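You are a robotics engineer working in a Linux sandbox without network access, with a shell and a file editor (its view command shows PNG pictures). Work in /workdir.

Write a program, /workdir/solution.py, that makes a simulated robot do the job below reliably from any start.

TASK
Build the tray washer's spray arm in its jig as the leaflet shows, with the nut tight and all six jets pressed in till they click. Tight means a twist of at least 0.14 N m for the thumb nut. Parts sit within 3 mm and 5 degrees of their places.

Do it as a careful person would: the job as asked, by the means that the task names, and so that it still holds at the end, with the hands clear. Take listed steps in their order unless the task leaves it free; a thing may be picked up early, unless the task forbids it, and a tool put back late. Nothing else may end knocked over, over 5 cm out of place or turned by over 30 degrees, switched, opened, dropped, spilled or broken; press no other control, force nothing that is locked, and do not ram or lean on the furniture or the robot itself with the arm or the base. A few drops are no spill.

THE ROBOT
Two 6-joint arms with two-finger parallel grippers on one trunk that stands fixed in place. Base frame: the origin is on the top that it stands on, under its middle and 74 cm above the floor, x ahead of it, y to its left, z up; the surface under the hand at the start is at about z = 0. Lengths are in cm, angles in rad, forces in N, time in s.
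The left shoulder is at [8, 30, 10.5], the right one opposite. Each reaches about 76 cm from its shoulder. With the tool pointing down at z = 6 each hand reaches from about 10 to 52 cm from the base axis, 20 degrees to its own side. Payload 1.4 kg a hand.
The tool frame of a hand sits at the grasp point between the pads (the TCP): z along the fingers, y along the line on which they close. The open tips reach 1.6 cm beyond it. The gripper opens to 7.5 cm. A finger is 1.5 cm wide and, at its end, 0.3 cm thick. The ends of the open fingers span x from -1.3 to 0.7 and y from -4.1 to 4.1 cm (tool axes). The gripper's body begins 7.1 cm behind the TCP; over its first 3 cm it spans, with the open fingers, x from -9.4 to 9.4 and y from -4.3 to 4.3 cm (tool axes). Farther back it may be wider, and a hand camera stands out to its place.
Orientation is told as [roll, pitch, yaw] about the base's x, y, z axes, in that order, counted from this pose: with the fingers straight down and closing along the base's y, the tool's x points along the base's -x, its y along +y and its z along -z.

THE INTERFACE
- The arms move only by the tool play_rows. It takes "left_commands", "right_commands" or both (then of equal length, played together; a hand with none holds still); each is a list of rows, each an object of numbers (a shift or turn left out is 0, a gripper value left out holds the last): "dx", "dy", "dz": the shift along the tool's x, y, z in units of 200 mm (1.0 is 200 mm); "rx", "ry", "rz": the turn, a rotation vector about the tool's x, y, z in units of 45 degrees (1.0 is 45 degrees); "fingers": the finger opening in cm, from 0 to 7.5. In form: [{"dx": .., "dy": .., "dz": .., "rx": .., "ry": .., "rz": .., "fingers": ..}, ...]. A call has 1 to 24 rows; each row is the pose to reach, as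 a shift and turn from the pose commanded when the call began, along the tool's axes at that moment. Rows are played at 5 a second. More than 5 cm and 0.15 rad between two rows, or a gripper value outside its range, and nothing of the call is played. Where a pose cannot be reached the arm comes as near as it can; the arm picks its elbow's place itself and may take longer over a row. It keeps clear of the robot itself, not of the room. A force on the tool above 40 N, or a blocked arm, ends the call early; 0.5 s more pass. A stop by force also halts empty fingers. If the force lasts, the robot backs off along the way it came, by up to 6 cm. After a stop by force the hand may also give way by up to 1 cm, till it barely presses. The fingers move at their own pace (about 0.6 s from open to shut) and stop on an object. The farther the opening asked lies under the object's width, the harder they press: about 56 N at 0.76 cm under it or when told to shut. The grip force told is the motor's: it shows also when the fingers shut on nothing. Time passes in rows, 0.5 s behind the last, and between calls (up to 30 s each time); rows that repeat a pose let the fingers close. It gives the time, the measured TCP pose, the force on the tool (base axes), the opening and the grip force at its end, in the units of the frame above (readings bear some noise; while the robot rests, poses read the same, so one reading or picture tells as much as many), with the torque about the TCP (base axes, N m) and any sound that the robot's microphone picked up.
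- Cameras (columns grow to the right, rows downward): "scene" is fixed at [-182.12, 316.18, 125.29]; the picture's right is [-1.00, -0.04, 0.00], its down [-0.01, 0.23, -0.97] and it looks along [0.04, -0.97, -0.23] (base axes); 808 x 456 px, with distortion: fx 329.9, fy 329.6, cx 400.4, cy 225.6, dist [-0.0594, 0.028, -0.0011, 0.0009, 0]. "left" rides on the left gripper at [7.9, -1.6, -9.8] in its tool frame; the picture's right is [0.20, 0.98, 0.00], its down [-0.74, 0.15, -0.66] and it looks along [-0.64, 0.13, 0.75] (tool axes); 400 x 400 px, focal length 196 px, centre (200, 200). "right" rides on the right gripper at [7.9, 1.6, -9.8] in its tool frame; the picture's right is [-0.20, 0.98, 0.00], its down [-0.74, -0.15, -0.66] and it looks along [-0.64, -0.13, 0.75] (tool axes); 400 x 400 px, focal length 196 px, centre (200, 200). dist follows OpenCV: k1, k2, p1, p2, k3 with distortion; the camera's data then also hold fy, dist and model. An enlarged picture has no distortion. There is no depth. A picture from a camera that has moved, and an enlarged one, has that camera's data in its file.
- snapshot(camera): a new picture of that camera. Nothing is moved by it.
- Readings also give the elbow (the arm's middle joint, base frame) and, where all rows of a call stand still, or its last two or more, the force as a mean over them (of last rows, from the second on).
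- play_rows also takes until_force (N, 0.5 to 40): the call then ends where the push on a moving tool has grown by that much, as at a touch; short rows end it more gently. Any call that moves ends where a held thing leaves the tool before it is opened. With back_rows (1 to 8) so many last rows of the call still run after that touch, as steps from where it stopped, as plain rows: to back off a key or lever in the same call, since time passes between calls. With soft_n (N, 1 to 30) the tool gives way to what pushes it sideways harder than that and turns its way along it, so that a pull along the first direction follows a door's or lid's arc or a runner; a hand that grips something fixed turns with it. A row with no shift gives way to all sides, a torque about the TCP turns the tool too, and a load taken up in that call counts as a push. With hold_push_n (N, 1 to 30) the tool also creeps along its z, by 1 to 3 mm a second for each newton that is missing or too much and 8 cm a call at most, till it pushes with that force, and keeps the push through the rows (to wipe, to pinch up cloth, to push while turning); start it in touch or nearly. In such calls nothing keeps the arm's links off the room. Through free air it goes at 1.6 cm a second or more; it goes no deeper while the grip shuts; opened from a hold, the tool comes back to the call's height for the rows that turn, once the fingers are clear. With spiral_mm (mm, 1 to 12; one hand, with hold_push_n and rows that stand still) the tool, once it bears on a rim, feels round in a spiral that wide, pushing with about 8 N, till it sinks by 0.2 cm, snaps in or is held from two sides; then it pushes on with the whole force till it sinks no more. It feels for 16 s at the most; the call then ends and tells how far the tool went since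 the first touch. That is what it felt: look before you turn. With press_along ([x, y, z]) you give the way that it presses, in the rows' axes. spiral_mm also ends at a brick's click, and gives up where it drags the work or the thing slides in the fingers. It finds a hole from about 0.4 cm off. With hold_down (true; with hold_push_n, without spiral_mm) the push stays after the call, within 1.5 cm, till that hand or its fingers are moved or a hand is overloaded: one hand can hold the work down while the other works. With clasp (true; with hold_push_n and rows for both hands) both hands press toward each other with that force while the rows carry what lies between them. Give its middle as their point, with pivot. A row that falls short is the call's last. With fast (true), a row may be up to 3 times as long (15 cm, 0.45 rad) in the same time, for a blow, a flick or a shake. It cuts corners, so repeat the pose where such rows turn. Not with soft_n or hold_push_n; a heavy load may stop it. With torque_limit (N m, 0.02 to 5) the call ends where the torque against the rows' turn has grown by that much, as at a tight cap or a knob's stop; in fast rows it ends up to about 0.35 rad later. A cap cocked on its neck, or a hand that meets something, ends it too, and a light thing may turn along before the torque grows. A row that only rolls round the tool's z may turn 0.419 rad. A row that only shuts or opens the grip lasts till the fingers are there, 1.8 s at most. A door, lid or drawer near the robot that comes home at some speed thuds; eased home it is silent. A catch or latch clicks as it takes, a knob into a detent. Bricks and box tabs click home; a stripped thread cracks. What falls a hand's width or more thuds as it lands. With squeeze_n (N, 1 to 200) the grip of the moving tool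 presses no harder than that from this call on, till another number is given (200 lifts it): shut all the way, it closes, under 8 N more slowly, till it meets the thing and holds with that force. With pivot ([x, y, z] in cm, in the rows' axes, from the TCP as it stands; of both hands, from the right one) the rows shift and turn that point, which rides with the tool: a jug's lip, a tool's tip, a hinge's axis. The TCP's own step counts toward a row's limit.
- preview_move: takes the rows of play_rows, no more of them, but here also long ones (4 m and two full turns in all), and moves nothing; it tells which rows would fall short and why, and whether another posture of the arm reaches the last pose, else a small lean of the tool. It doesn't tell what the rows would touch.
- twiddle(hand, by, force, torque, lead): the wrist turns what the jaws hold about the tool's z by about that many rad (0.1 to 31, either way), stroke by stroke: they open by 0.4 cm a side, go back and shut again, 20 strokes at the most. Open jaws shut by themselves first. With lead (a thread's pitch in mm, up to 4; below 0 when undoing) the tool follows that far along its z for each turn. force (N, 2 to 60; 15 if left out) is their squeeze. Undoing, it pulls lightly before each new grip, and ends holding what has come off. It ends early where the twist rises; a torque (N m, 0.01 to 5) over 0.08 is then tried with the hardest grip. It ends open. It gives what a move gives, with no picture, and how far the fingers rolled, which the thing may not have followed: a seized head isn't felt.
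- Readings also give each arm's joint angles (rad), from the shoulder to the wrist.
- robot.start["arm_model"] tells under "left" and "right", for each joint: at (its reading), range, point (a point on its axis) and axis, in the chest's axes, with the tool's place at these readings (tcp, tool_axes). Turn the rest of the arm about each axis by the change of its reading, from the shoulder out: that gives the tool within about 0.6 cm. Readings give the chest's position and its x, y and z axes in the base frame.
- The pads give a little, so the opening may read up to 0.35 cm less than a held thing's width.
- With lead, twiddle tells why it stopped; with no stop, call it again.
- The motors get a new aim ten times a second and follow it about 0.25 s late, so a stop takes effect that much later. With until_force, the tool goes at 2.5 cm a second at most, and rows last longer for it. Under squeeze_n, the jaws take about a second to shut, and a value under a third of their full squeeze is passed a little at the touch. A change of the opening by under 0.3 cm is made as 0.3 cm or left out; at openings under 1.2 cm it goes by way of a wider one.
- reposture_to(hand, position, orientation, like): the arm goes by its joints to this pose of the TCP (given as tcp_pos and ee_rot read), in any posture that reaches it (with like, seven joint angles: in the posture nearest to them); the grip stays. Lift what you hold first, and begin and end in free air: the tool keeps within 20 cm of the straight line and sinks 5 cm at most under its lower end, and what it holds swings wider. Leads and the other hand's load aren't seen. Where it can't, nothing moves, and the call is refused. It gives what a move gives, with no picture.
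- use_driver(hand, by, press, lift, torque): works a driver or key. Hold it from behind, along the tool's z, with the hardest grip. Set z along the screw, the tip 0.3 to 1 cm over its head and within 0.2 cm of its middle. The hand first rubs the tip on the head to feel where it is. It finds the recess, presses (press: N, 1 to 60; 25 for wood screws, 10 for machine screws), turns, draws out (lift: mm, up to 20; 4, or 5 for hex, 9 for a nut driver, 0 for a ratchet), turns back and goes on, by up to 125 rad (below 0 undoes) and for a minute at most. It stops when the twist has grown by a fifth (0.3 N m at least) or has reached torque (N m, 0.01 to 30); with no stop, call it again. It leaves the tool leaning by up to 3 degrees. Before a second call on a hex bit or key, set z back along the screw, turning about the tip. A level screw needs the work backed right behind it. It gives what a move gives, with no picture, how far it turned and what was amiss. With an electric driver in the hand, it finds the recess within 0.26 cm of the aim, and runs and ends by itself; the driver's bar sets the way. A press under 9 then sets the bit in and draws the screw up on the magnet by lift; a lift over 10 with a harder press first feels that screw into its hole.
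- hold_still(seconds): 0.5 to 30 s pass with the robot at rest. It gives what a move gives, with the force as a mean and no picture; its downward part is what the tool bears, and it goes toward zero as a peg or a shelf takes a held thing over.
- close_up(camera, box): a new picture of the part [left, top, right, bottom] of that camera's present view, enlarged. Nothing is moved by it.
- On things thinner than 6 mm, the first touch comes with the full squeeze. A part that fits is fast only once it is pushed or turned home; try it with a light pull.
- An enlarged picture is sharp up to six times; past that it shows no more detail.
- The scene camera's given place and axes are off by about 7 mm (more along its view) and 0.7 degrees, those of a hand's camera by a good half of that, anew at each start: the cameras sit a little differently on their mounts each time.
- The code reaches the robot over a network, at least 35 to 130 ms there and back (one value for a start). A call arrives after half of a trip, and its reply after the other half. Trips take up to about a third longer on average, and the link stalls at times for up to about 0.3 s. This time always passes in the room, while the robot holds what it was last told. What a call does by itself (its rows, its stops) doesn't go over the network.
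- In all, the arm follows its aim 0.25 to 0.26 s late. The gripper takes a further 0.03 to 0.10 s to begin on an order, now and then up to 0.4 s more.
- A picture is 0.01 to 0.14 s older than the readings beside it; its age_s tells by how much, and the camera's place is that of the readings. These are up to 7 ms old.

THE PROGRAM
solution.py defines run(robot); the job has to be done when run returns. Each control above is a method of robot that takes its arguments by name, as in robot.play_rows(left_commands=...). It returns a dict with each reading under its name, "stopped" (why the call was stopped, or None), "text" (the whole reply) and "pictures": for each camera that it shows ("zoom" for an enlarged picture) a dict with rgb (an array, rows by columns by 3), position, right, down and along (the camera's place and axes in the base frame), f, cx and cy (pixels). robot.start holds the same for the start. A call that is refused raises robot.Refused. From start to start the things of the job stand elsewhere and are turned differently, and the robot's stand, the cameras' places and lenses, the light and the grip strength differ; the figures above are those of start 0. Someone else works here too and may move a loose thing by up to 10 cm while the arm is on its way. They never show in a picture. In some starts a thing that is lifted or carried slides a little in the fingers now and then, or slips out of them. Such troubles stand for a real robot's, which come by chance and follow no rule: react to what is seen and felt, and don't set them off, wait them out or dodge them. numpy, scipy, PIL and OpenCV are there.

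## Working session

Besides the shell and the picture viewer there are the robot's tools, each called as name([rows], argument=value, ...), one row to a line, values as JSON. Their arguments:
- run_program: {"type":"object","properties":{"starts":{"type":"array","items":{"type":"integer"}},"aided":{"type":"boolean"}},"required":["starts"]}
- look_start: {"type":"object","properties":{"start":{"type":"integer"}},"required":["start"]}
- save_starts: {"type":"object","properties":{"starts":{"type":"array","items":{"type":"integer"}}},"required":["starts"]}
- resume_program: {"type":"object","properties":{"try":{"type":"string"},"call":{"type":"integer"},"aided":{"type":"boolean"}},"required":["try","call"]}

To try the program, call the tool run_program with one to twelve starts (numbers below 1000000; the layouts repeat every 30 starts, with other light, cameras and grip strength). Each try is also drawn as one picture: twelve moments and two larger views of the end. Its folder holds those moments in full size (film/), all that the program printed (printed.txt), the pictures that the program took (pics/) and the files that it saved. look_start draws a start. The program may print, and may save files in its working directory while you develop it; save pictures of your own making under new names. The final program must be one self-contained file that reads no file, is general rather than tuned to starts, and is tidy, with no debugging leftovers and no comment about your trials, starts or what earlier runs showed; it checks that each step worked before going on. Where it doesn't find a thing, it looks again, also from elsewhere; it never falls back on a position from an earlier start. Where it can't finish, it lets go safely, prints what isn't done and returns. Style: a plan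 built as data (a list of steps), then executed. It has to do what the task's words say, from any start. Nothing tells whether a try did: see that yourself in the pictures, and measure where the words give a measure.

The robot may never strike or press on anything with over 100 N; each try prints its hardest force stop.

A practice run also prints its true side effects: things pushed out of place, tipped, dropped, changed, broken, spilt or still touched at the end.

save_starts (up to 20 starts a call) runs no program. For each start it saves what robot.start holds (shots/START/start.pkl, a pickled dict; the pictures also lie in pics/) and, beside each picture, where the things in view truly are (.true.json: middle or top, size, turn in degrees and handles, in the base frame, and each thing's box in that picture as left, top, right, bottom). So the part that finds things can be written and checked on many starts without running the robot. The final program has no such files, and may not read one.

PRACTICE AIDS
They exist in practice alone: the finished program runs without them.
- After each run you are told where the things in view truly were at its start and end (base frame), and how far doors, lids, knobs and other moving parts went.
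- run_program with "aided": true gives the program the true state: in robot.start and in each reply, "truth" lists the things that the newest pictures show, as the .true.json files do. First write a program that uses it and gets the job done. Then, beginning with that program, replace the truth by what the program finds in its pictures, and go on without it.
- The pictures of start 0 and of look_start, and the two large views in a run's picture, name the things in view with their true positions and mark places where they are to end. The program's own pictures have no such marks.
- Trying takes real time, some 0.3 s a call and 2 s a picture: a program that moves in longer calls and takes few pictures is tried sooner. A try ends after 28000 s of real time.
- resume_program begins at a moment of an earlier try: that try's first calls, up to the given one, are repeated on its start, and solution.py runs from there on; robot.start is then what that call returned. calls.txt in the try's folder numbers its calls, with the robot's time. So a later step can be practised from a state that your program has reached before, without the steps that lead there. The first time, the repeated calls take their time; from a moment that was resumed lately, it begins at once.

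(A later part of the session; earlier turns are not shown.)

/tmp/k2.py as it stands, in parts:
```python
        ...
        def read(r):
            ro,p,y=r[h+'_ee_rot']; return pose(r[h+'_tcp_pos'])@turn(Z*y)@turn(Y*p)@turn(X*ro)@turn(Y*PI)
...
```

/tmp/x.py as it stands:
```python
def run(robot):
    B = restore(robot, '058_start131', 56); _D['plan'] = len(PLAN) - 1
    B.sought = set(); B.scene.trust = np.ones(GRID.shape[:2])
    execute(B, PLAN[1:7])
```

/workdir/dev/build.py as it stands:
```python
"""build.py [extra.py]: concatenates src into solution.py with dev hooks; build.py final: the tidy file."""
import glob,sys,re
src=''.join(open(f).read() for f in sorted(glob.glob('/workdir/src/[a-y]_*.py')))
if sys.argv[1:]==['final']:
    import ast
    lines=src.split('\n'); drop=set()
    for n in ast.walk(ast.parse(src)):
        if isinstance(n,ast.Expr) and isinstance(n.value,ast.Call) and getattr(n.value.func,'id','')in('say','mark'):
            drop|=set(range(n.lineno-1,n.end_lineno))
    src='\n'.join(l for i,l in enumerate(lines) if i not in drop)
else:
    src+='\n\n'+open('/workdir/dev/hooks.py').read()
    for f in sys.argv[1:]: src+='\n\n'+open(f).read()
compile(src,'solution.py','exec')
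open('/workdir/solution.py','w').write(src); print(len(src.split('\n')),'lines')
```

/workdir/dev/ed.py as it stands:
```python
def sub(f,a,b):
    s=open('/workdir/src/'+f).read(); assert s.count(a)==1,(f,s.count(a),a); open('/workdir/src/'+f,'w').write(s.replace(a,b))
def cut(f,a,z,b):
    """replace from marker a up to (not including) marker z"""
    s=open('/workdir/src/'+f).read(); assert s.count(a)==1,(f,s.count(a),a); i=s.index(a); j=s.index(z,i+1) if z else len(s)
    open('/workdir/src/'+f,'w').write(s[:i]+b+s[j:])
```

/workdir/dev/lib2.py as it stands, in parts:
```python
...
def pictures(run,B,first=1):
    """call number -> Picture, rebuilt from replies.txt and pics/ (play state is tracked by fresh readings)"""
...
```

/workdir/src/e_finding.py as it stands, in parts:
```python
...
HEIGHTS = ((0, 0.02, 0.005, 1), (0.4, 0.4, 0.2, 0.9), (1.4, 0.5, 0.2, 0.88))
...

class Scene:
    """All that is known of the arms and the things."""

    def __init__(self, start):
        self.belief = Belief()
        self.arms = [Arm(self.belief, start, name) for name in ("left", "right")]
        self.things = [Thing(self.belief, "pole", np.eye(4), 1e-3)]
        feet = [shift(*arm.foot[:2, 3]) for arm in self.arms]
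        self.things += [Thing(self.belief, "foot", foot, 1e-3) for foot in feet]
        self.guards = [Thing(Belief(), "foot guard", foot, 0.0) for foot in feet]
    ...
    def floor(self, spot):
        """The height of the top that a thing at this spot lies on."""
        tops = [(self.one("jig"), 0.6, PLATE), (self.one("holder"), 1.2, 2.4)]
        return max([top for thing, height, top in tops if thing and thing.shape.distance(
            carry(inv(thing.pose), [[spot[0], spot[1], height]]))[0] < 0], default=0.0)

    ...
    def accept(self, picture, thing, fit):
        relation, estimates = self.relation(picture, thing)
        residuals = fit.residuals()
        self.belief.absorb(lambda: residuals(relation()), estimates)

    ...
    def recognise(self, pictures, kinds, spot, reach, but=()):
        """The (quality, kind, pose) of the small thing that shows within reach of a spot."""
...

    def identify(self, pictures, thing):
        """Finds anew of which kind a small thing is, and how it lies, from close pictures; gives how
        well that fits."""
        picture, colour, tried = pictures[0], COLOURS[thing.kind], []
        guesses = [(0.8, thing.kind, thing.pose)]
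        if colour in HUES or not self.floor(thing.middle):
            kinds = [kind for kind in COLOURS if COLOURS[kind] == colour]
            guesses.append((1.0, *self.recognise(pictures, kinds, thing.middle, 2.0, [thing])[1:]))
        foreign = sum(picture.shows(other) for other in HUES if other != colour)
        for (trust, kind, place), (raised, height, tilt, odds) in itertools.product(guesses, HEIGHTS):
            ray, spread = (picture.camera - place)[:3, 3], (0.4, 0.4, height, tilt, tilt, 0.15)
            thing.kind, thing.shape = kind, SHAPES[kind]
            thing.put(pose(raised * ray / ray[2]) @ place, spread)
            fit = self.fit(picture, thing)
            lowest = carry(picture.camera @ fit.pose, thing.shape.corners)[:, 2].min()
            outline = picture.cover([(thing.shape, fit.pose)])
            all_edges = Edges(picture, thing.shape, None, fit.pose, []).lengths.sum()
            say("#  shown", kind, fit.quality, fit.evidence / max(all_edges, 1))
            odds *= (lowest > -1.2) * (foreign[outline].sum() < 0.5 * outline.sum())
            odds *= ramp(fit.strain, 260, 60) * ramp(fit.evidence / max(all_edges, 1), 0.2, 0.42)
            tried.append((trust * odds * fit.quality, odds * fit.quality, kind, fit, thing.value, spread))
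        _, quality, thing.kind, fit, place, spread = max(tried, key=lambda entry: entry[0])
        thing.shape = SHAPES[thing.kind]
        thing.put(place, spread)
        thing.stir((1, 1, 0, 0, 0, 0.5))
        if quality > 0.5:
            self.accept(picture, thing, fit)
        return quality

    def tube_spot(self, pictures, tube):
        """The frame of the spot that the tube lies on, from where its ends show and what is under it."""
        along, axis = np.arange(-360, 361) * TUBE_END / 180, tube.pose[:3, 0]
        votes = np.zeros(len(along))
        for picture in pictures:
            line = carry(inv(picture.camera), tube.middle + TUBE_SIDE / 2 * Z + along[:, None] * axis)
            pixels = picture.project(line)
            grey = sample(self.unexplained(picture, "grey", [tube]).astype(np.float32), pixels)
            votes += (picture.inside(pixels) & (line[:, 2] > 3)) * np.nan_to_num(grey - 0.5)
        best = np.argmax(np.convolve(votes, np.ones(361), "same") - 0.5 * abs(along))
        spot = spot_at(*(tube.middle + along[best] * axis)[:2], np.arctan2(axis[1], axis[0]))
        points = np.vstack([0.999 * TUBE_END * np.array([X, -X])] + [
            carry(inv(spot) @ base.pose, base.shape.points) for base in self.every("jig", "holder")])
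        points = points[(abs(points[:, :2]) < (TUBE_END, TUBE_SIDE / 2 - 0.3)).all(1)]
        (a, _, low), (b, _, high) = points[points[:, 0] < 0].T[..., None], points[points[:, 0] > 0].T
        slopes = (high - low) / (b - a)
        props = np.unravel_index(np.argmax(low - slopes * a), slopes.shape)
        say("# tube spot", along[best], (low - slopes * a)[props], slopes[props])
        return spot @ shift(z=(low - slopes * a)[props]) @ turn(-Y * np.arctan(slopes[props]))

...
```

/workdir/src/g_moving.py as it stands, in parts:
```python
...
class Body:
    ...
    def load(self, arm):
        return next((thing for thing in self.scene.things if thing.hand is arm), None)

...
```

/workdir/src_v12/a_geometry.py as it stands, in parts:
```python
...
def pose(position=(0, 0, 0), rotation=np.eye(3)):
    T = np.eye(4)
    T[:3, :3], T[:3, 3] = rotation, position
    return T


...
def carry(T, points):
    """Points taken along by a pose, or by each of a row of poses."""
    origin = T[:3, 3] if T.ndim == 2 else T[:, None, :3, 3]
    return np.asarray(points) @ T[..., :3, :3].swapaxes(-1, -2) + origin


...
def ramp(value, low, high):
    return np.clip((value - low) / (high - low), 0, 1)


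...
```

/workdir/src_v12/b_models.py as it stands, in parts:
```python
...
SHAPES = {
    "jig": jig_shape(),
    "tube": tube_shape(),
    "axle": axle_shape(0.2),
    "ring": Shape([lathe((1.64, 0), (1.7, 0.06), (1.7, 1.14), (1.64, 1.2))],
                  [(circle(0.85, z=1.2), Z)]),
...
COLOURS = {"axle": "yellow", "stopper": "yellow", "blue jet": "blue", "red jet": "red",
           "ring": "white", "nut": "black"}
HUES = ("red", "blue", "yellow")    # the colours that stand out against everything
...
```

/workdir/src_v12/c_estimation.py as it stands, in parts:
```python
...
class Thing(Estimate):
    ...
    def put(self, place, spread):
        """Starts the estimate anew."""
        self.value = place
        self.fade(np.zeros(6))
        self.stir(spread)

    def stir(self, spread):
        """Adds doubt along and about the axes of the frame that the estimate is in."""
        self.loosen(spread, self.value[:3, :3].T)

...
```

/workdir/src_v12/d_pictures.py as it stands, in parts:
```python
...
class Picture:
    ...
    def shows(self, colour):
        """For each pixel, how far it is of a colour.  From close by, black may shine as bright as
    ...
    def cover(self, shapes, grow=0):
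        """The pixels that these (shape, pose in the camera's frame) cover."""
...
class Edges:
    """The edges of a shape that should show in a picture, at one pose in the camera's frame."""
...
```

```bash
cd /workdir && export OMP_NUM_THREADS=1 OPENBLAS_NUM_THREADS=1; python - <<'EOF'
exec(open('dev/ed.py').read())
E='e_finding.py'
cut(E,'''    def identify(self, pictures, thing):''','''    def tube_spot(''','''    def identify(self, pictures, thing):
        """Finds anew of which kind a small thing is, and how it lies, from close pictures; gives how
        well that fits.  Where its colour does not show, it may still lie as it was sighted."""
        picture, colour, tried = pictures[0], COLOURS[thing.kind], []
        guesses = [(0.8, thing.kind, thing.pose)]
        if colour in HUES or not self.floor(thing.middle):
            kinds = [kind for kind in COLOURS if COLOURS[kind] == colour]
            guesses.append((1.0, *self.recognise(pictures, kinds, thing.middle, 2.0, [thing])[1:]))
        for (weight, kind, place), (raised, height, tilt, odds) in itertools.product(guesses, HEIGHTS):
            ray, spread = (picture.camera - place)[:3, 3], (0.4, 0.4, height, tilt, tilt, 0.15)
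            thing.kind, thing.shape = kind, SHAPES[kind]
            thing.put(pose(raised * ray / ray[2]) @ place, spread)
            fit = self.fit(picture, thing)
            quality = odds * fit.quality * plausible(picture, kind, fit)
            tried.append((weight * quality, quality, kind, fit, thing.value, spread))
        _, quality, thing.kind, fit, place, spread = max(tried, key=lambda entry: entry[0])
        thing.shape = SHAPES[thing.kind]
        thing.put(place, spread)
        thing.stir((1, 1, 0, 0, 0, 0.5))
        if quality > 0.5:
            self.accept(picture, thing, fit)
        return quality

''')
sub(E,'''class Scene:
''','''def plausible(picture, kind, fit):
    """The odds that a fit shows a loose part, and not a shadow or the edges of another thing."""
    shape, colour = SHAPES[kind], COLOURS[kind]
    outline = picture.cover([(shape, fit.pose)])
    foreign = sum(picture.shows(other)[outline].sum() for other in HUES if other != colour)
    lowest = carry(picture.camera @ fit.pose, shape.corners)[:, 2].min()
    edges = Edges(picture, shape, None, fit.pose, []).lengths.sum()
    shown = 1.0 if colour in HUES else ramp(fit.evidence / max(edges, 1), 0.3, 0.55)
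    return (lowest > -1.2 and foreign < 0.5 * outline.sum()) * shown * ramp(fit.strain, 150, 45)


class Scene:
''')
EOF
python dev/build.py final && python dev/lint.py; python dev/build.py /tmp/x.py; K=nut python dev/idtest.py /tmp/id3.pkl 060 061; python -c "
import pickle
for o in pickle.load(open('/tmp/id3.pkl','rb')):
    if o[3] or o[4]>.2: print(*o)"
```

```text
2568 lines
[]
2669 lines
25
060_start131 61 nut ('thumb nut', 0.8, 0) 0.25 nut 1 3.1 [32.0, 2.4] [0, 0]
060_start131 68 nut ('thumb nut', 0.8, 0) 0.48 nut 0 0.8 [32.9, 0.1] [0, 0]
060_start131 439 nut ('thumb nut', 0.8, 0) 0.77 nut 0 0.8 [33.5, 1.0] [0, 0]
060_start131 443 nut ('thumb nut', 0.8, 0) 0.68 nut 0 0.8 [33.7, 1.0] [0, 0]
060_start131 450 nut ('thumb nut', 0.8, 0) 0.74 nut 0 0.8 [33.4, 0.9] [0, 0]
060_start131 453 nut ('thumb nut', 0.8, 0) 0.69 nut 0 0.8 [33.7, 0.9] [0, 0]
060_start131 463 nut ('thumb nut', 0.8, 0) 0.72 nut 0 0.8 [33.5, 0.8] [0, 0]
060_start131 468 nut ('thumb nut', 0.8, 0) 0.68 nut 0 0.8 [33.7, 1.0] [0, 0]
061_start131 61 nut ('thumb nut', 0.8, 0) 0.15 nut 1 2.9 [31.5, 1.4] [0, 0]
061_start131 106 nut None 0.3 nut 1 1.5 [16.4, 20.3] [0, 0]
061_start131 406 nut None 0.28 nut 1 1.5 [61.4, 36.2] [0, 0]
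```

resume_program(try="058_start131", call=56, aided=true)

```text
start 131: the program ran to its end; ended at 796 s after 489 calls; force stops 0; side effects: none; picture: runs/062_start131/film.png
truly, at the start (base frame, cm): spray tube middle [22.4, 26.0, 1.3], turned 31.0 degrees; end stopper middle [33.4, -24.2, 1.0], turned 27.0 degrees; blue jet middle [68.1, 28.0, 1.0], turned 27.0 degrees; blue jet middle [48.0, 46.3, 1.0], turned -30.0 degrees; red jet middle [45.8, 9.0, 1.1], turned 117.0 degrees; red jet middle [65.4, 35.4, 1.1], turned 176.0 degrees; jet holder middle [54.8, 37.1, 1.2], turned -135.0 degrees; leaflet middle [63.9, 0.1, 13.3], turned -141.0 degrees
truly, at the end (base frame, cm): brass axle middle [36.4, 11.7, 4.6], turned 133.0 degrees; bearing ring middle [36.4, 11.6, 3.2], turned 91.0 degrees; spray tube middle [36.4, 11.7, 5.1], turned -135.0 degrees; end stopper middle [65.0, 49.4, 1.0], turned 93.0 degrees; thumb nut middle [36.4, 11.7, 7.3], turned 17.0 degrees; blue jet middle [68.1, 28.0, 1.0], turned 27.0 degrees; blue jet middle [48.0, 46.3, 1.0], turned -30.0 degrees; red jet middle [45.8, 9.0, 1.1], turned 117.0 degrees; red jet middle [65.4, 35.4, 1.1], turned 176.0 degrees; leaflet middle [63.9, 0.1, 13.3], turned -141.0 degrees; jet holder middle [54.8, 37.1, 1.2], turned -135.0 degrees
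The spray arm is built.
```

```bash
cd /workdir && grep -v " fit " runs/062_start131/log.txt | grep -E "black|TROUBLE|STEP|tops|gone|plan|grip|\['nut" | cut -c1-130 | sed -n 1,70p
```

```text
56 MARK STEP 1 clear the jig clock 0 real 0 cpu 0
60 # gone blue jet [35.06 -0.43  0.95]
61 #    ['nut1 0.28 210', 'nut1 0.28 29', 'nut1 0.19 119']
61 # TROUBLE clear the jig Trouble('the nut is not where it seemed to be')
63 #    ['nut2 0.46 0', 'nut0 0.46 0', 'nut1 0.28 165', 'nut1 0.27 105']
63 # black [17.6 18.4  1. ] 0.15 nut 0.46
66 # plan blue jet 0 [33.55  0.7   2.54] home 0.08 direct inf
83 # grip blue jet 1.80 1.91 [-0.14 -0.07 -0.14  0.01 -0.01 -0.01]
114 # plan blue jet 0 [51.57 21.13  0.96] home 0.08 direct inf
127 # grip blue jet 1.77 1.91 [-0.04  0.03 -0.09  0.   -0.    0.  ]
151 #    ['nut1 0.20 315', 'nut1 0.15 105', 'nut1 0.12 150']
151 # TROUBLE clear the jig Trouble('the nut is not where it seemed to be')
171 #    ['nut0 0.84 0', 'nut2 0.67 0', 'nut1 0.64 119', 'nut1 0.61 165']
171 # black [34.   0.4  1. ] 0.78 nut 0.84
204 # plan tube 0 [22.35 25.78  1.31] home 0.00 direct inf
220 # grip tube 2.58 2.60 [ 0.09  0.04  0.08 -0.    0.01  0.01]
244 #    ['nut0 0.72 0', 'nut2 0.65 0', 'nut1 0.38 59', 'nut1 0.31 239']
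247 #    ['nut0 0.76 0', 'nut2 0.53 0', 'nut1 0.32 300', 'nut1 0.31 90']
247 MARK STEP 2 set the axle into the jig's pocket clock 327 real 252 cpu 46
247 # plan axle 0 [13.63 -2.32  3.4 ] home 0.00 direct 0.00
262 # grip axle 1.53 1.60 [-0.04  0.03  0.04 -0.   -0.   -0.  ]
295 MARK STEP 3 put the bearing ring over the axle clock 387 real 310 cpu 52
295 # plan ring 0 [20.15  9.98  0.6 ] home 0.11 direct 0.11
304 # grip ring 3.18 3.40 [-0.05 -0.06 -0.1  -0.    0.   -0.  ]
341 MARK STEP 4 lay the spray tube over the axle clock 445 real 378 cpu 62
341 # plan tube 0 [24.41 34.9   1.32] home 0.08 direct 0.08
355 # grip tube 2.55 2.60 [-0.03 -0.01 -0.03  0.01 -0.   -0.  ]
392 MARK STEP 5 put the thumb nut on clock 504 real 439 cpu 64
392 # plan nut 0 [33.61  0.5   0.8 ] home 0.14 direct 0.26
404 # grip nut 2.85 3.04 [ 0.   -0.02  0.13 -0.    0.01  0.  ]
432 MARK STEP 6 tighten the thumb nut clock 549 real 487 cpu 68
```

```bash
cd /workdir && rm -rf src_v12 && cp -r src src_v12 && python dev/build.py
```

```text
2663 lines
```

run_program(starts=[161,191,137,138,139,140,141,142,143,145,146,147], aided=true)

```text
start 161: the program ran to its end; ended at 1733 s after 1265 calls; force stops 0; side effects: none; picture: runs/063_start161/film.png
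truly, at the start (base frame, cm): brass axle middle [13.5, -2.2, 3.4], turned 137.0 degrees; bearing ring middle [20.1, 10.2, 0.6], turned -131.0 degrees; spray tube middle [22.4, 26.0, 1.3], turned 31.0 degrees; end stopper middle [65.0, 49.4, 1.0], turned 93.0 degrees; end stopper middle [33.4, -24.2, 1.0], turned 27.0 degrees; thumb nut middle [33.6, 0.7, 0.8], turned -96.0 degrees; blue jet middle [68.1, 28.0, 1.0], turned 27.0 degrees; blue jet middle [51.8, 21.1, 0.9], turned -75.0 degrees; blue jet middle [48.0, 46.3, 1.0], turned -30.0 degrees; blue jet middle [33.7, 0.6, 2.5], turned -100.0 degrees; red jet middle [45.8, 9.0, 1.1], turned 117.0 degrees; red jet middle [65.4, 35.4, 1.1], turned 176.0 degrees; jet holder middle [54.8, 37.1, 1.2], turned -135.0 degrees; leaflet middle [63.9, 0.1, 13.3], turned -141.0 degrees
truly, at the end (base frame, cm): brass axle middle [36.5, 11.7, 4.6], turned 135.0 degrees; bearing ring middle [36.4, 11.6, 3.2], turned -145.0 degrees; spray tube middle [36.4, 11.7, 5.1], turned -135.0 degrees; end stopper middle [48.5, 23.9, 5.1], turned 45.0 degrees; end stopper middle [24.3, -0.5, 5.1], turned -135.0 degrees; thumb nut middle [36.5, 11.7, 7.3], turned 173.0 degrees; blue jet middle [29.0, 4.2, 6.9], turned -171.0 degrees; blue jet middle [32.5, 7.8, 6.9], turned 151.0 degrees; blue jet middle [43.8, 19.1, 6.9], turned 111.0 degrees; blue jet middle [40.3, 15.6, 6.9], turned 158.0 degrees; red jet middle [25.0, 0.2, 6.4], turned -158.0 degrees; red jet middle [47.8, 23.1, 6.5], turned 119.0 degrees; jet holder middle [54.8, 37.1, 1.2], turned -135.0 degrees
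The spray arm is built.

start 191: the program ran to its end; ended at 221 s after 127 calls; force stops 42, the hardest at 59 N; side effects: spray jig is still touched; picture: runs/063_start191/film.png
truly, at the start (base frame, cm): spray tube middle [22.4, 26.0, 1.3], turned 31.0 degrees; end stopper middle [33.4, -24.2, 1.0], turned 27.0 degrees; blue jet middle [68.1, 28.0, 1.0], turned 27.0 degrees; blue jet middle [48.0, 46.3, 1.0], turned -30.0 degrees; red jet middle [45.8, 9.0, 1.1], turned 117.0 degrees; red jet middle [65.4, 35.4, 1.1], turned 176.0 degrees; jet holder middle [54.8, 37.1, 1.2], turned -135.0 degrees; leaflet middle [63.9, 0.1, 13.3], turned -141.0 degrees
truly, at the end (base frame, cm): brass axle middle [13.5, -2.2, 3.4], turned 137.0 degrees; bearing ring middle [20.1, 10.2, 0.6], turned -131.0 degrees; spray tube middle [22.4, 26.0, 1.3], turned 31.0 degrees; thumb nut middle [33.6, 0.7, 0.8], turned -96.0 degrees; blue jet middle [51.8, 21.1, 0.9], turned -75.0 degrees; blue jet middle [33.7, 0.6, 2.5], turned -100.0 degrees; red jet middle [45.8, 9.0, 1.1], turned 117.0 degrees; leaflet middle [63.9, 0.1, 13.3], turned -141.0 degrees; jet holder middle [54.8, 37.1, 1.2], turned -135.0 degrees
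Stopped, as the arm was stopped on its way. Not done: clear the jig; set the axle into the jig's pocket; put the bearing ring over the axle; lay the spray tube over the axle; put the thumb nut on; tighten the thumb nut; push an end stopper in; push an end stopper in; press a blue jet in; press a blue jet in; press a blue jet in; press a blue jet in; press a red jet in; press a red jet in; take the hands clear

start 137: the program ran to its end; ended at 1365 s after 1016 calls; force stops 0; side effects: none; picture: runs/063_start137/film.png
truly, at the start (base frame, cm): brass axle middle [46.8, -34.7, 3.4], turned -110.0 degrees; spray tube middle [25.6, -8.4, 1.3], turned 95.0 degrees; end stopper middle [43.3, 26.6, 1.0], turned 98.0 degrees; blue jet middle [28.2, 38.0, 1.0], turned 47.0 degrees; blue jet middle [45.0, -8.0, 1.0], turned -53.0 degrees; blue jet middle [43.4, 19.7, 1.0], turned -112.0 degrees; red jet middle [37.9, 21.2, 1.1], turned -130.0 degrees; jet holder middle [27.5, 25.0, 1.2], turned -90.0 degrees; leaflet middle [61.9, -1.6, 13.3], turned -89.0 degrees
truly, at the end (base frame, cm): spray tube middle [32.5, -5.9, 5.1], turned 90.0 degrees; end stopper middle [32.6, -23.1, 5.1], turned -90.0 degrees; red jet middle [32.5, -22.1, 6.4], turned -120.0 degrees; jet holder middle [27.5, 25.0, 1.2], turned -90.0 degrees
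The spray arm is built.

start 138: the program ran to its end; ended at 1578 s after 1159 calls; force stops 0; side effects: none; picture: runs/063_start138/film.png
truly, at the start (base frame, cm): brass axle middle [42.6, -8.7, 3.4], turned -160.0 degrees; spray tube middle [16.3, -6.6, 1.3], turned -62.0 degrees; end stopper middle [41.8, 14.8, 1.0], turned -43.0 degrees; end stopper middle [42.4, -24.5, 1.0], turned 130.0 degrees; thumb nut middle [37.2, -39.2, 0.8], turned 111.0 degrees; blue jet middle [41.5, 31.6, 1.0], turned 66.0 degrees; blue jet middle [35.1, 12.1, 1.0], turned 26.0 degrees; blue jet middle [34.0, -17.1, 2.2], turned 91.0 degrees; red jet middle [49.8, 30.5, 1.1], turned 61.0 degrees; jet holder middle [27.5, 25.0, 1.2], turned -90.0 degrees; leaflet middle [58.2, -5.2, 13.3], turned -90.0 degrees
truly, at the end (base frame, cm): spray tube middle [32.5, -6.1, 5.1], turned -90.0 degrees; end stopper middle [32.5, -23.3, 5.1], turned -90.0 degrees; red jet middle [32.5, -22.3, 6.4], turned -86.0 degrees; jet holder middle [27.5, 25.0, 1.2], turned -90.0 degrees
The spray arm is built.

start 139: the program ran to its end; ended at 1265 s after 950 calls; force stops 1, the hardest at 40 N; side effects: none; picture: runs/063_start139/film.png
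truly, at the start (base frame, cm): bearing ring middle [33.2, -35.0, 0.6], turned 29.0 degrees; spray tube middle [23.3, 1.4, 1.3], turned -93.0 degrees; end stopper middle [31.5, 23.2, 1.0], turned 166.0 degrees; end stopper middle [34.8, -22.3, 1.0], turned -163.0 degrees; red jet middle [37.2, 42.3, 1.1], turned -20.0 degrees; jet holder middle [27.5, 35.0, 1.2], turned -90.0 degrees; leaflet middle [57.5, 5.1, 13.3], turned -86.0 degrees
truly, at the end (base frame, cm): brass axle middle [32.5, 4.0, 4.6], turned -180.0 degrees; bearing ring middle [32.6, 4.0, 3.2], turned -34.0 degrees; spray tube middle [32.5, 3.9, 5.1], turned -90.0 degrees; end stopper middle [32.4, 21.1, 5.1], turned 90.0 degrees; thumb nut middle [32.5, 4.0, 7.3], turned 144.0 degrees; blue jet middle [32.5, 9.4, 6.9], turned -158.0 degrees; blue jet middle [32.4, 14.4, 6.9], turned 177.0 degrees; red jet middle [32.4, 20.1, 6.4], turned 84.0 degrees; jet holder middle [27.5, 35.0, 1.2], turned -90.0 degrees
The spray arm is built.

start 140: the program ran to its end; ended at 1585 s after 1164 calls; force stops 0; side effects: none; picture: runs/063_start140/film.png
truly, at the start (base frame, cm): bearing ring middle [44.2, -15.4, 0.6], turned 0.0 degrees; spray tube middle [18.2, 26.4, 1.3], turned 95.0 degrees; end stopper middle [51.6, 47.4, 1.0], turned -123.0 degrees; blue jet middle [38.9, 47.2, 1.0], turned 166.0 degrees; red jet middle [38.9, 26.9, 1.1], turned 127.0 degrees; leaflet middle [58.0, 16.1, 13.3], turned -86.0 degrees; jet holder middle [27.5, 50.0, 1.2], turned -90.0 degrees
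truly, at the end (base frame, cm): brass axle middle [32.5, 19.0, 4.6], turned 90.0 degrees; bearing ring middle [32.5, 19.1, 3.2], turned 113.0 degrees; spray tube middle [32.5, 19.0, 5.1], turned -90.0 degrees; end stopper middle [32.5, 36.2, 5.1], turned 90.0 degrees; thumb nut middle [32.5, 19.0, 7.3], turned -38.0 degrees; blue jet middle [32.5, 29.5, 6.9], turned 140.0 degrees; blue jet middle [32.5, 8.5, 6.9], turned -157.0 degrees; blue jet middle [32.5, 24.5, 6.9], turned -143.0 degrees; blue jet middle [32.5, 13.5, 6.9], turned -161.0 degrees; red jet middle [32.5, 35.2, 6.5], turned 129.0 degrees; red jet middle [32.6, 2.8, 6.4], turned 159.0 degrees; jet holder middle [27.5, 50.0, 1.2], turned -90.0 degrees
The spray arm is built.

start 141: the program ran to its end; ended at 1406 s after 1005 calls; force stops 0; side effects: none; picture: runs/063_start141/film.png
truly, at the start (base frame, cm): bearing ring middle [42.2, -32.7, 0.6], turned -94.0 degrees; spray tube middle [21.4, -24.4, 1.3], turned -84.0 degrees; blue jet middle [34.6, -27.3, 2.2], turned -77.0 degrees; leaflet middle [59.4, -18.1, 13.3], turned -82.0 degrees; jet holder middle [27.5, 10.0, 1.2], turned -90.0 degrees
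truly, at the end (base frame, cm): spray tube middle [32.5, -20.9, 5.1], turned 90.0 degrees; end stopper middle [32.5, -3.7, 5.1], turned 90.0 degrees; end stopper middle [32.6, -38.2, 5.1], turned -90.0 degrees; red jet middle [32.6, -37.1, 6.5], turned -119.0 degrees; jet holder middle [27.5, 10.0, 1.2], turned -90.0 degrees
The spray arm is built.

start 142: the program ran to its end; ended at 1344 s after 1027 calls; force stops 0; side effects: none; picture: runs/063_start142/film.png
truly, at the start (base frame, cm): bearing ring middle [38.3, -10.6, 0.6], turned 83.0 degrees; spray tube middle [16.1, 1.9, 1.3], turned -91.0 degrees; end stopper middle [35.2, 15.8, 1.0], turned -141.0 degrees; red jet middle [39.7, 25.8, 1.1], turned 49.0 degrees; red jet middle [38.3, 32.0, 1.1], turned -111.0 degrees; jet holder middle [22.5, 35.0, 1.2], turned -90.0 degrees; leaflet middle [55.4, 8.7, 13.3], turned -89.0 degrees
truly, at the end (base frame, cm): brass axle middle [27.5, 4.0, 4.6], turned 90.0 degrees; bearing ring middle [27.5, 4.0, 3.2], turned 11.0 degrees; spray tube middle [27.5, 3.9, 5.1], turned -90.0 degrees; end stopper middle [27.5, 21.1, 5.1], turned 90.0 degrees; thumb nut middle [27.5, 4.0, 7.3], turned 14.0 degrees; blue jet middle [27.5, 14.4, 6.9], turned 60.0 degrees; blue jet middle [27.5, 9.4, 6.9], turned 177.0 degrees; red jet middle [27.5, 20.1, 6.5], turned 84.0 degrees; jet holder middle [22.5, 35.0, 1.2], turned -90.0 degrees
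The spray arm is built.

start 143: the program ran to its end; ended at 1212 s after 926 calls; force stops 0; side effects: none; picture: runs/063_start143/film.png
truly, at the start (base frame, cm): bearing ring middle [54.1, -53.9, 0.6], turned -145.0 degrees; spray tube middle [17.2, -19.6, 1.3], turned -85.0 degrees; end stopper middle [29.6, 27.0, 1.0], turned 88.0 degrees; end stopper middle [41.5, -49.4, 1.0], turned 68.0 degrees; thumb nut middle [44.0, -31.0, 0.8], turned 132.0 degrees; blue jet middle [44.7, -14.9, 1.0], turned -107.0 degrees; blue jet middle [32.9, -14.7, 2.2], turned 177.0 degrees; blue jet middle [45.9, -10.9, 1.0], turned 3.0 degrees; leaflet middle [58.8, -18.8, 13.3], turned -91.0 degrees; jet holder middle [27.5, 10.0, 1.2], turned -90.0 degrees
truly, at the end (base frame, cm): brass axle middle [32.5, -21.0, 4.6], turned 90.0 degrees; bearing ring middle [32.5, -21.0, 3.2], turned -147.0 degrees; spray tube middle [32.5, -21.0, 5.1], turned 90.0 degrees; end stopper middle [32.5, -3.8, 5.1], turned 90.0 degrees; end stopper middle [32.5, -38.2, 5.1], turned -90.0 degrees; thumb nut middle [32.5, -21.0, 7.3], turned -31.0 degrees; blue jet middle [32.5, -15.5, 6.9], turned 136.0 degrees; blue jet middle [32.5, -10.5, 6.9], turned 143.0 degrees; blue jet middle [32.5, -31.5, 6.9], turned -128.0 degrees; blue jet middle [32.5, -26.5, 6.9], turned 170.0 degrees; red jet middle [32.5, -37.2, 6.5], turned -135.0 degrees; red jet middle [32.5, -4.8, 6.5], turned -165.0 degrees; jet holder middle [27.5, 10.0, 1.2], turned -90.0 degrees
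The spray arm is built.

start 145: the program ran to its end; ended at 1447 s after 1061 calls; force stops 0; side effects: none; picture: runs/063_start145/film.png
truly, at the start (base frame, cm): brass axle middle [39.0, -41.1, 3.4], turned -92.0 degrees; bearing ring middle [34.1, -33.7, 0.6], turned -46.0 degrees; spray tube middle [23.1, -14.8, 1.3], turned -95.0 degrees; blue jet middle [43.5, 12.1, 1.0], turned 20.0 degrees; red jet middle [42.6, 23.3, 1.1], turned -111.0 degrees; jet holder middle [27.5, 20.0, 1.2], turned -90.0 degrees; leaflet middle [59.1, -15.4, 13.3], turned -96.0 degrees
truly, at the end (base frame, cm): spray tube middle [32.5, -10.9, 5.1], turned -90.0 degrees; end stopper middle [32.5, -28.1, 5.1], turned -90.0 degrees; end stopper middle [32.6, 6.3, 5.1], turned 90.0 degrees; blue jet middle [32.5, -0.4, 6.9], turned 175.0 degrees; red jet middle [32.5, -27.1, 6.4], turned -88.0 degrees; red jet middle [32.6, 5.3, 6.5], turned -165.0 degrees; jet holder middle [27.5, 20.0, 1.2], turned -90.0 degrees
The spray arm is built.

start 146: the program ran to its end; ended at 1315 s after 985 calls; force stops 0; side effects: none; picture: runs/063_start146/film.png
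truly, at the start (base frame, cm): brass axle middle [48.0, -28.1, 3.4], turned -37.0 degrees; bearing ring middle [41.0, -16.4, 0.6], turned -19.0 degrees; spray tube middle [21.6, -6.8, 1.3], turned -92.0 degrees; end stopper middle [40.3, 20.0, 1.0], turned 169.0 degrees; end stopper middle [37.3, -23.0, 1.0], turned 14.0 degrees; thumb nut middle [39.9, -37.2, 0.8], turned 151.0 degrees; blue jet middle [40.2, 8.0, 1.0], turned 20.0 degrees; blue jet middle [39.6, 12.6, 1.0], turned -62.0 degrees; jet holder middle [27.5, 30.0, 1.2], turned -90.0 degrees; leaflet middle [57.3, 0.9, 13.3], turned -90.0 degrees
truly, at the end (base frame, cm): spray tube middle [32.5, -0.9, 5.1], turned -90.0 degrees; end stopper middle [32.5, 16.3, 5.1], turned 90.0 degrees; end stopper middle [32.5, -18.1, 5.1], turned -90.0 degrees; red jet middle [32.5, 15.3, 6.4], turned -166.0 degrees; red jet middle [32.5, -17.1, 6.5], turned -134.0 degrees; jet holder middle [27.5, 30.0, 1.2], turned -90.0 degrees
The spray arm is built.

start 147: the program ran to its end; ended at 1290 s after 1015 calls; force stops 0; side effects: none; picture: runs/063_start147/film.png
truly, at the start (base frame, cm): spray tube middle [22.0, 9.0, 1.3], turned -90.0 degrees; end stopper middle [40.1, 45.2, 1.0], turned -163.0 degrees; blue jet middle [41.8, 39.7, 1.0], turned 117.0 degrees; red jet middle [39.8, 29.0, 1.1], turned -140.0 degrees; jet holder middle [27.5, 40.0, 1.2], turned -90.0 degrees; leaflet middle [59.2, 14.3, 13.3], turned -83.0 degrees
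truly, at the end (base frame, cm): brass axle middle [32.5, 9.0, 4.6], turned -180.0 degrees; bearing ring middle [32.5, 9.0, 3.2], turned 88.0 degrees; spray tube middle [32.5, 9.0, 5.1], turned -90.0 degrees; end stopper middle [32.6, -8.3, 5.1], turned -90.0 degrees; thumb nut middle [32.5, 9.0, 7.3], turned 47.0 degrees; blue jet middle [32.5, 3.5, 6.9], turned 173.0 degrees; blue jet middle [32.5, -1.5, 6.9], turned 151.0 degrees; red jet middle [32.6, -7.2, 6.4], turned -179.0 degrees; jet holder middle [27.5, 40.0, 1.2], turned -90.0 degrees
The spray arm is built.
```

```bash
cd /workdir; grep -v " fit " runs/063_start191/log.txt | cut -c1-170 | sed -n '1,8p;30,90p'
```

```text
0 MARK STEP 0 find the jig and the parts clock 0 real 0 cpu 1
56 # jig [0.67 0.66 0.26]
56 # tube [0.8  0.55 0.6 ]
56 # holder [0.87 0.83 0.39]
56 # leaflet [0.97 0.67 0.97]
56 #    ['stopper0 0.75 210', 'stopper1 0.50 29', 'stopper1 0.48 210', 'stopper0 0.37 29']
56 # yellow [ 33.6 -24.    1. ] 1.0 stopper 0.75
56 #    ['axle0 0.64 45', 'stopper0 0.42 75', 'stopper2 0.36 135', 'stopper2 0.29 45']
56 # route 2.50 0 2 [5.   1.85]
57 # swung 0.01
59 # gone blue jet [34.85 -0.66  0.95]
59 #    ['blue jet0 0.51 165', 'blue jet2 0.40 150', 'blue jet0 0.38 300', 'blue jet2 0.35 344']
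59 # blue [33.6  0.8  1. ] 1.0 blue jet 0.51
60 #    ['nut1 0.37 29', 'nut1 0.33 224', 'nut1 0.21 75']
60 # route 3.20 0 2 [5.   3.66]
60 # route 2.50 0 2 [2.14 5.  ]
61 # swung 0.02
61 # route 3.20 0 2 [5.   3.66]
63 # swung 0.01
66 #    ['nut1 0.00 59']
66 # plan nut 1 [27.74  1.31  2.72] home 0.00 direct inf
66 # detour inf None
66 # detour 7.23 ('right', array([32.8, -7.2]), np.float64(2.454039275874525), np.float64(2.1430570881811475))
66 # route 3.30 0 2 [3.48 1.59]
68 # swung 0.01
81 # at grasp [ 0.03 -0.01 -0.01  0.    0.    0.  ]
83 # grip nut 2.00 2.14 [-0.07 -0.56  0.01  0.03 -0.    0.06]
85 # route 4.90 0 2 [-0.47  1.89]
86 REPLY stopped in row 3 (right hand): the force on the tool passed its limit at 46 N (the readings are from after the stop); the commanded pose is now the measured one 
86 # TROUBLE clear the jig Trouble('the arm was stopped on its way')
86 # detour 2.11 ('right', array([32.8, -7.2]), np.float64(2.454039275874525), 2.12)
86 # route 1.50 0 2 [-0.45  3.42]
87 REPLY stopped in row 6 (right hand): the force on the tool passed its limit at 46 N (the readings are from after the stop); the commanded pose is now the measured one 
87 # TROUBLE clear the jig Trouble('the arm was stopped on its way')
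87 # detour 2.11 ('right', array([32.8, -7.2]), np.float64(2.454039275874525), 2.12)
87 # route 0.90 0 2 [-0.53  3.42]
88 REPLY stopped in row 4 (right hand): the force on the tool passed its limit at 47 N (the readings are from after the stop); the commanded pose is now the measured one 
88 # TROUBLE clear the jig Trouble('the arm was stopped on its way')
88 # detour 2.11 ('right', array([32.8, -7.2]), np.float64(2.454039275874525), 2.12)
88 # route 1.50 0 2 [-0.44  3.42]
89 REPLY stopped in row 4 (right hand): the force on the tool passed its limit at 47 N (the readings are from after the stop); the commanded pose is now the measured one 
89 # TROUBLE clear the jig Trouble('the arm was stopped on its way')
89 # detour 2.11 ('right', array([32.8, -7.2]), np.float64(2.454039275874525), 2.12)
89 # route 0.80 0 2 [-0.49  3.42]
90 REPLY stopped in row 4 (right hand): the force on the tool passed its limit at 58 N (the readings are from after the stop); the commanded pose is now the measured one 
90 # TROUBLE clear the jig Trouble('the arm was stopped on its way')
90 # detour 2.11 ('right', array([32.8, -7.2]), np.float64(2.454039275874525), 2.12)
90 # route 0.80 0 2 [-0.5   3.42]
91 REPLY stopped in row 4 (right hand): the force on the tool passed its limit at 53 N (the readings are from after the stop); the commanded pose is now the measured one 
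91 # TROUBLE clear the jig Trouble('the arm was stopped on its way')
91 # detour 2.11 ('right', array([32.8, -7.2]), np.float64(2.454039275874525), 2.12)
91 # route 0.80 0 2 [-0.51  3.42]
92 REPLY stopped in row 4 (right hand): the force on the tool passed its limit at 57 N (the readings are from after the stop); the commanded pose is now the measured one 
92 # TROUBLE clear the jig Trouble('the arm was stopped on its way')
92 # detour 2.11 ('right', array([32.8, -7.2]), np.float64(2.454039275874525), 2.12)
92 # route 0.80 0 2 [-0.58  3.42]
93 REPLY stopped in row 4 (right hand): the force on the tool passed its limit at 54 N (the readings are from after the stop); the commanded pose is now the measured one 
93 # TROUBLE clear the jig Trouble('the arm was stopped on its way')
93 # detour 2.11 ('right', array([32.8, -7.2]), np.float64(2.454039275874525), 2.12)
93 # route 0.70 0 2 [-0.58  3.42]
94 REPLY stopped in row 4 (right hand): the force on the tool passed its limit at 54 N (the readings are from after the stop); the commanded pose is now the measured one 
94 # TROUBLE clear the jig Trouble('the arm was stopped on its way')
94 # detour 2.11 ('right', array([32.8, -7.2]), np.float64(2.454039275874525), 2.12)
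94 # route 0.70 0 2 [-0.58  3.42]
95 REPLY stopped in row 4 (right hand): the force on the tool passed its limit at 52 N (the readings are from after the stop); the commanded pose is now the measured one 
95 # TROUBLE clear the jig Trouble('the arm was stopped on its way')
95 # detour 2.11 ('right', array([32.8, -7.2]), np.float64(2.454039275874525), 2.12)
95 # route 0.70 0 2 [-0.58  3.42]
96 REPLY stopped in row 4 (right hand): the force on the tool passed its limit at 52 N (the readings are from after the stop); the commanded pose is now the measured one 
```

View /workdir/runs/063_start191/film.png

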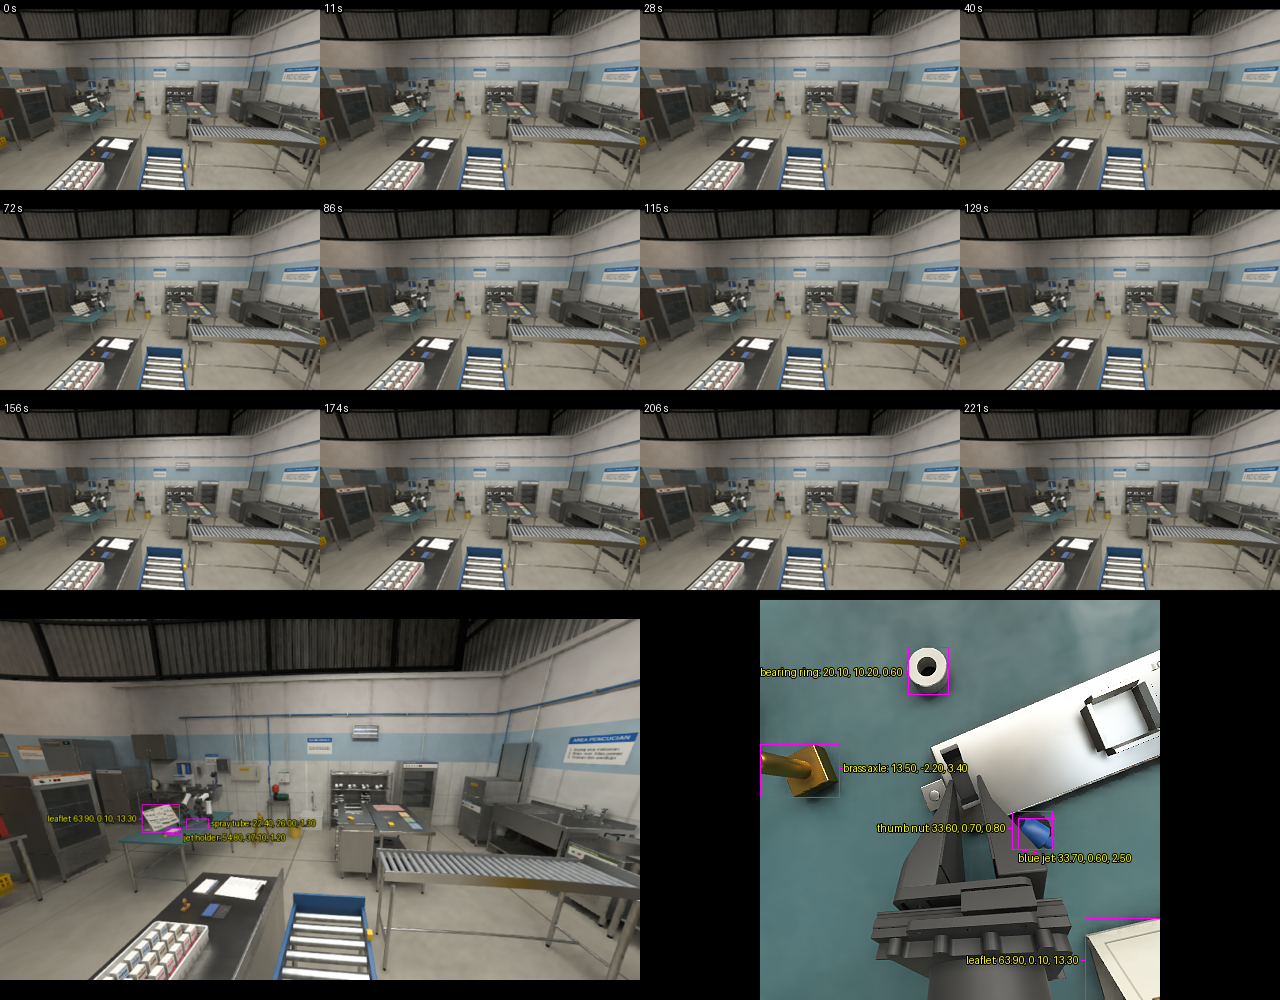

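```bash
cd /workdir && grep -E "^(60|66) +fit nut" runs/063_start191/log.txt | cut -c1-110; grep -E "^(81|83|84|85|86) " runs/063_start191/replies.txt | sed -E 's/.*(right_tcp_pos: [^|]*).*(right_force: [^|]*).*(right_finger_gap: [^|]*).*/\1 \2 \3/' | cut -c1-160; grep -B6 -A3 "REPLY stopped.*force on the tool passed" runs/063_start139/log.txt | grep -v " fit " | cut -c1-170 | head -14; grep -n "def distance" -A14 src/a_geometry.py; cat runs/063_start1*/log.txt | grep "STEP 15" | cut -c1-90
```

```text
60    fit nut q 0.49 ev 392/1007 strain 6.9 [ 0.2  -0.06  0.    0.84  0.96 -0.36]
60    fit nut q 0.43 ev 440/859 strain 0.8 [ 0.23  0.01 -0.17 10.76 -5.93  0.16]
60    fit nut q 0.46 ev 457/1269 strain 3.3 [  0.4    0.14  -0.78 -12.93  17.15   1.01]
60    fit nut q 0.50 ev 527/1105 strain 2.3 [ 0.03  0.02 -0.13 -0.06  0.25 -1.8 ]
60    fit nut q 0.52 ev 575/1181 strain 1.5 [-0.26 -0.25  0.49  7.05 -8.    3.04]
60    fit nut q 0.51 ev 575/1115 strain 0.5 [-0.02  0.02 -0.22 -1.17 -9.13  2.4 ]
66    fit nut q 0.34 ev 242/1203 strain 22.1 [ -2.32   0.61  -0.01   0.43   0.43 -38.82]
66    fit nut q 0.46 ev 552/1286 strain 9.7 [-1.57 -0.41  1.15 -1.47 13.71 -5.35]
66    fit nut q 0.52 ev 543/1305 strain 13.4 [-2.27 -0.11  0.13 13.34 10.2  19.9 ]
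66    fit nut q 0.71 ev 375/743 strain 3.3 [ -0.85   0.7   -0.     0.09  -0.04 -12.34]
66    fit nut q 0.82 ev 308/538 strain 7.4 [ -1.3    1.04  -0.3  -10.94   1.67 -15.46]
66    fit nut q 0.77 ev 269/825 strain 8.9 [ -1.49   1.11  -0.31  -5.32  12.32 -15.87]
right_tcp_pos: [26.92, 1.86, 4.29]  right_force: [-2.0, -0.8, 0.0]  right_finger_gap: 3.59 
right_tcp_pos: [27.4, 2.16, 4.16]  right_force: [3.0, 1.3, 0.6]  right_finger_gap: 2.0 
right_tcp_pos: [27.44, 2.14, 4.4]  right_force: [-4.3, 1.9, -14.0]  right_finger_gap: 1.86 
right_tcp_pos: [27.51, 2.09, 4.57]  right_force: [-8.6, 3.8, -25.4]  right_finger_gap: 1.86 
right_tcp_pos: [27.41, 2.23, 4.29]  right_force: [-3.4, 0.1, -2.3]  right_finger_gap: 1.75 
574 #  push 21 left -0.36 0.00 [-0.18  0.18 -0.32 -0.   -0.01 -0.  ] [  0.  -23.6   3.8] 
575 #  push 23 left -0.41 0.00 [-0.19  0.18 -0.34 -0.   -0.01 -0.  ] [ -0.5 -26.8   3.2] 
576 #  push 25 left -0.45 0.00 [-0.21  0.19 -0.37 -0.01 -0.01 -0.  ] [ -2.1 -27.6   3.3] 
577 #  push 27 left -0.51 0.00 [-0.21  0.22 -0.37 -0.01 -0.01 -0.01] [ -1.  -29.5   3.6] 
578 #  push 29 left -0.56 0.00 [-0.23  0.24 -0.4  -0.01 -0.01 -0.01] [  0.3 -32.6   5. ] 
579 #  push 31 left -0.60 0.00 [-0.27  0.28 -0.48 -0.01 -0.01 -0.01] [ -1.3 -34.7   3.4] 
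580 REPLY stopped in row 2 (right hand): the force on the tool passed its limit at 40 N (the readings are from after the stop); the commanded pose is now the measured one
580 #  push 33 left 0.26 0.00 [-0.17  0.13 -0.3   0.01  0.05 -0.01] [-1.6 -0.4 -1.8] 
580 # eased 0.26 [-1.6 -0.4 -1.8]
166:    def distance(self, points):
167-        """How far points lie outside the shape, at the least; below 0 inside."""
168-        heights = points @ self.planes[:, :3].T + self.planes[:, 3]
169-        return np.maximum.reduceat(heights, self.first, axis=1).min(1)
170-
171-    def hides(self, points, eye, margin):
172-        """Which points the shape, grown by a margin, hides from the eye."""
173-        a = points @ self.planes[:, :3].T + self.planes[:, 3] - margin
174-        b = self.planes[:, :3] @ eye + self.planes[:, 3] - margin
175-        t = a / np.where(a == b, 1e-12, a - b)
176-        enter = np.maximum.reduceat(np.where(a > 0, np.where(b > 0, 2, t), 0), self.first, axis=1)
177-        leave = np.minimum.reduceat(np.where((a <= 0) & (b > 0), t, 1), self.first, axis=1)
178-        return (enter < leave).any(1)
179-
180-    def seen_from(self, eye):
1015 MARK STEP 15 take the hands clear clock 1360 real 1567 cpu 137
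1158 MARK STEP 15 take the hands clear clock 1574 real 1773 cpu 170
949 MARK STEP 15 take the hands clear clock 1262 real 1501 cpu 125
1163 MARK STEP 15 take the hands clear clock 1581 real 1833 cpu 156
1004 MARK STEP 15 take the hands clear clock 1401 real 1624 cpu 141
1026 MARK STEP 15 take the hands clear clock 1340 real 1600 cpu 145
925 MARK STEP 15 take the hands clear clock 1207 real 1453 cpu 129
1060 MARK STEP 15 take the hands clear clock 1443 real 1718 cpu 161
984 MARK STEP 15 take the hands clear clock 1311 real 1567 cpu 145
1013 MARK STEP 15 take the hands clear clock 1282 real 1538 cpu 128
1264 MARK STEP 15 take the hands clear clock 1729 real 2013 cpu 225
```

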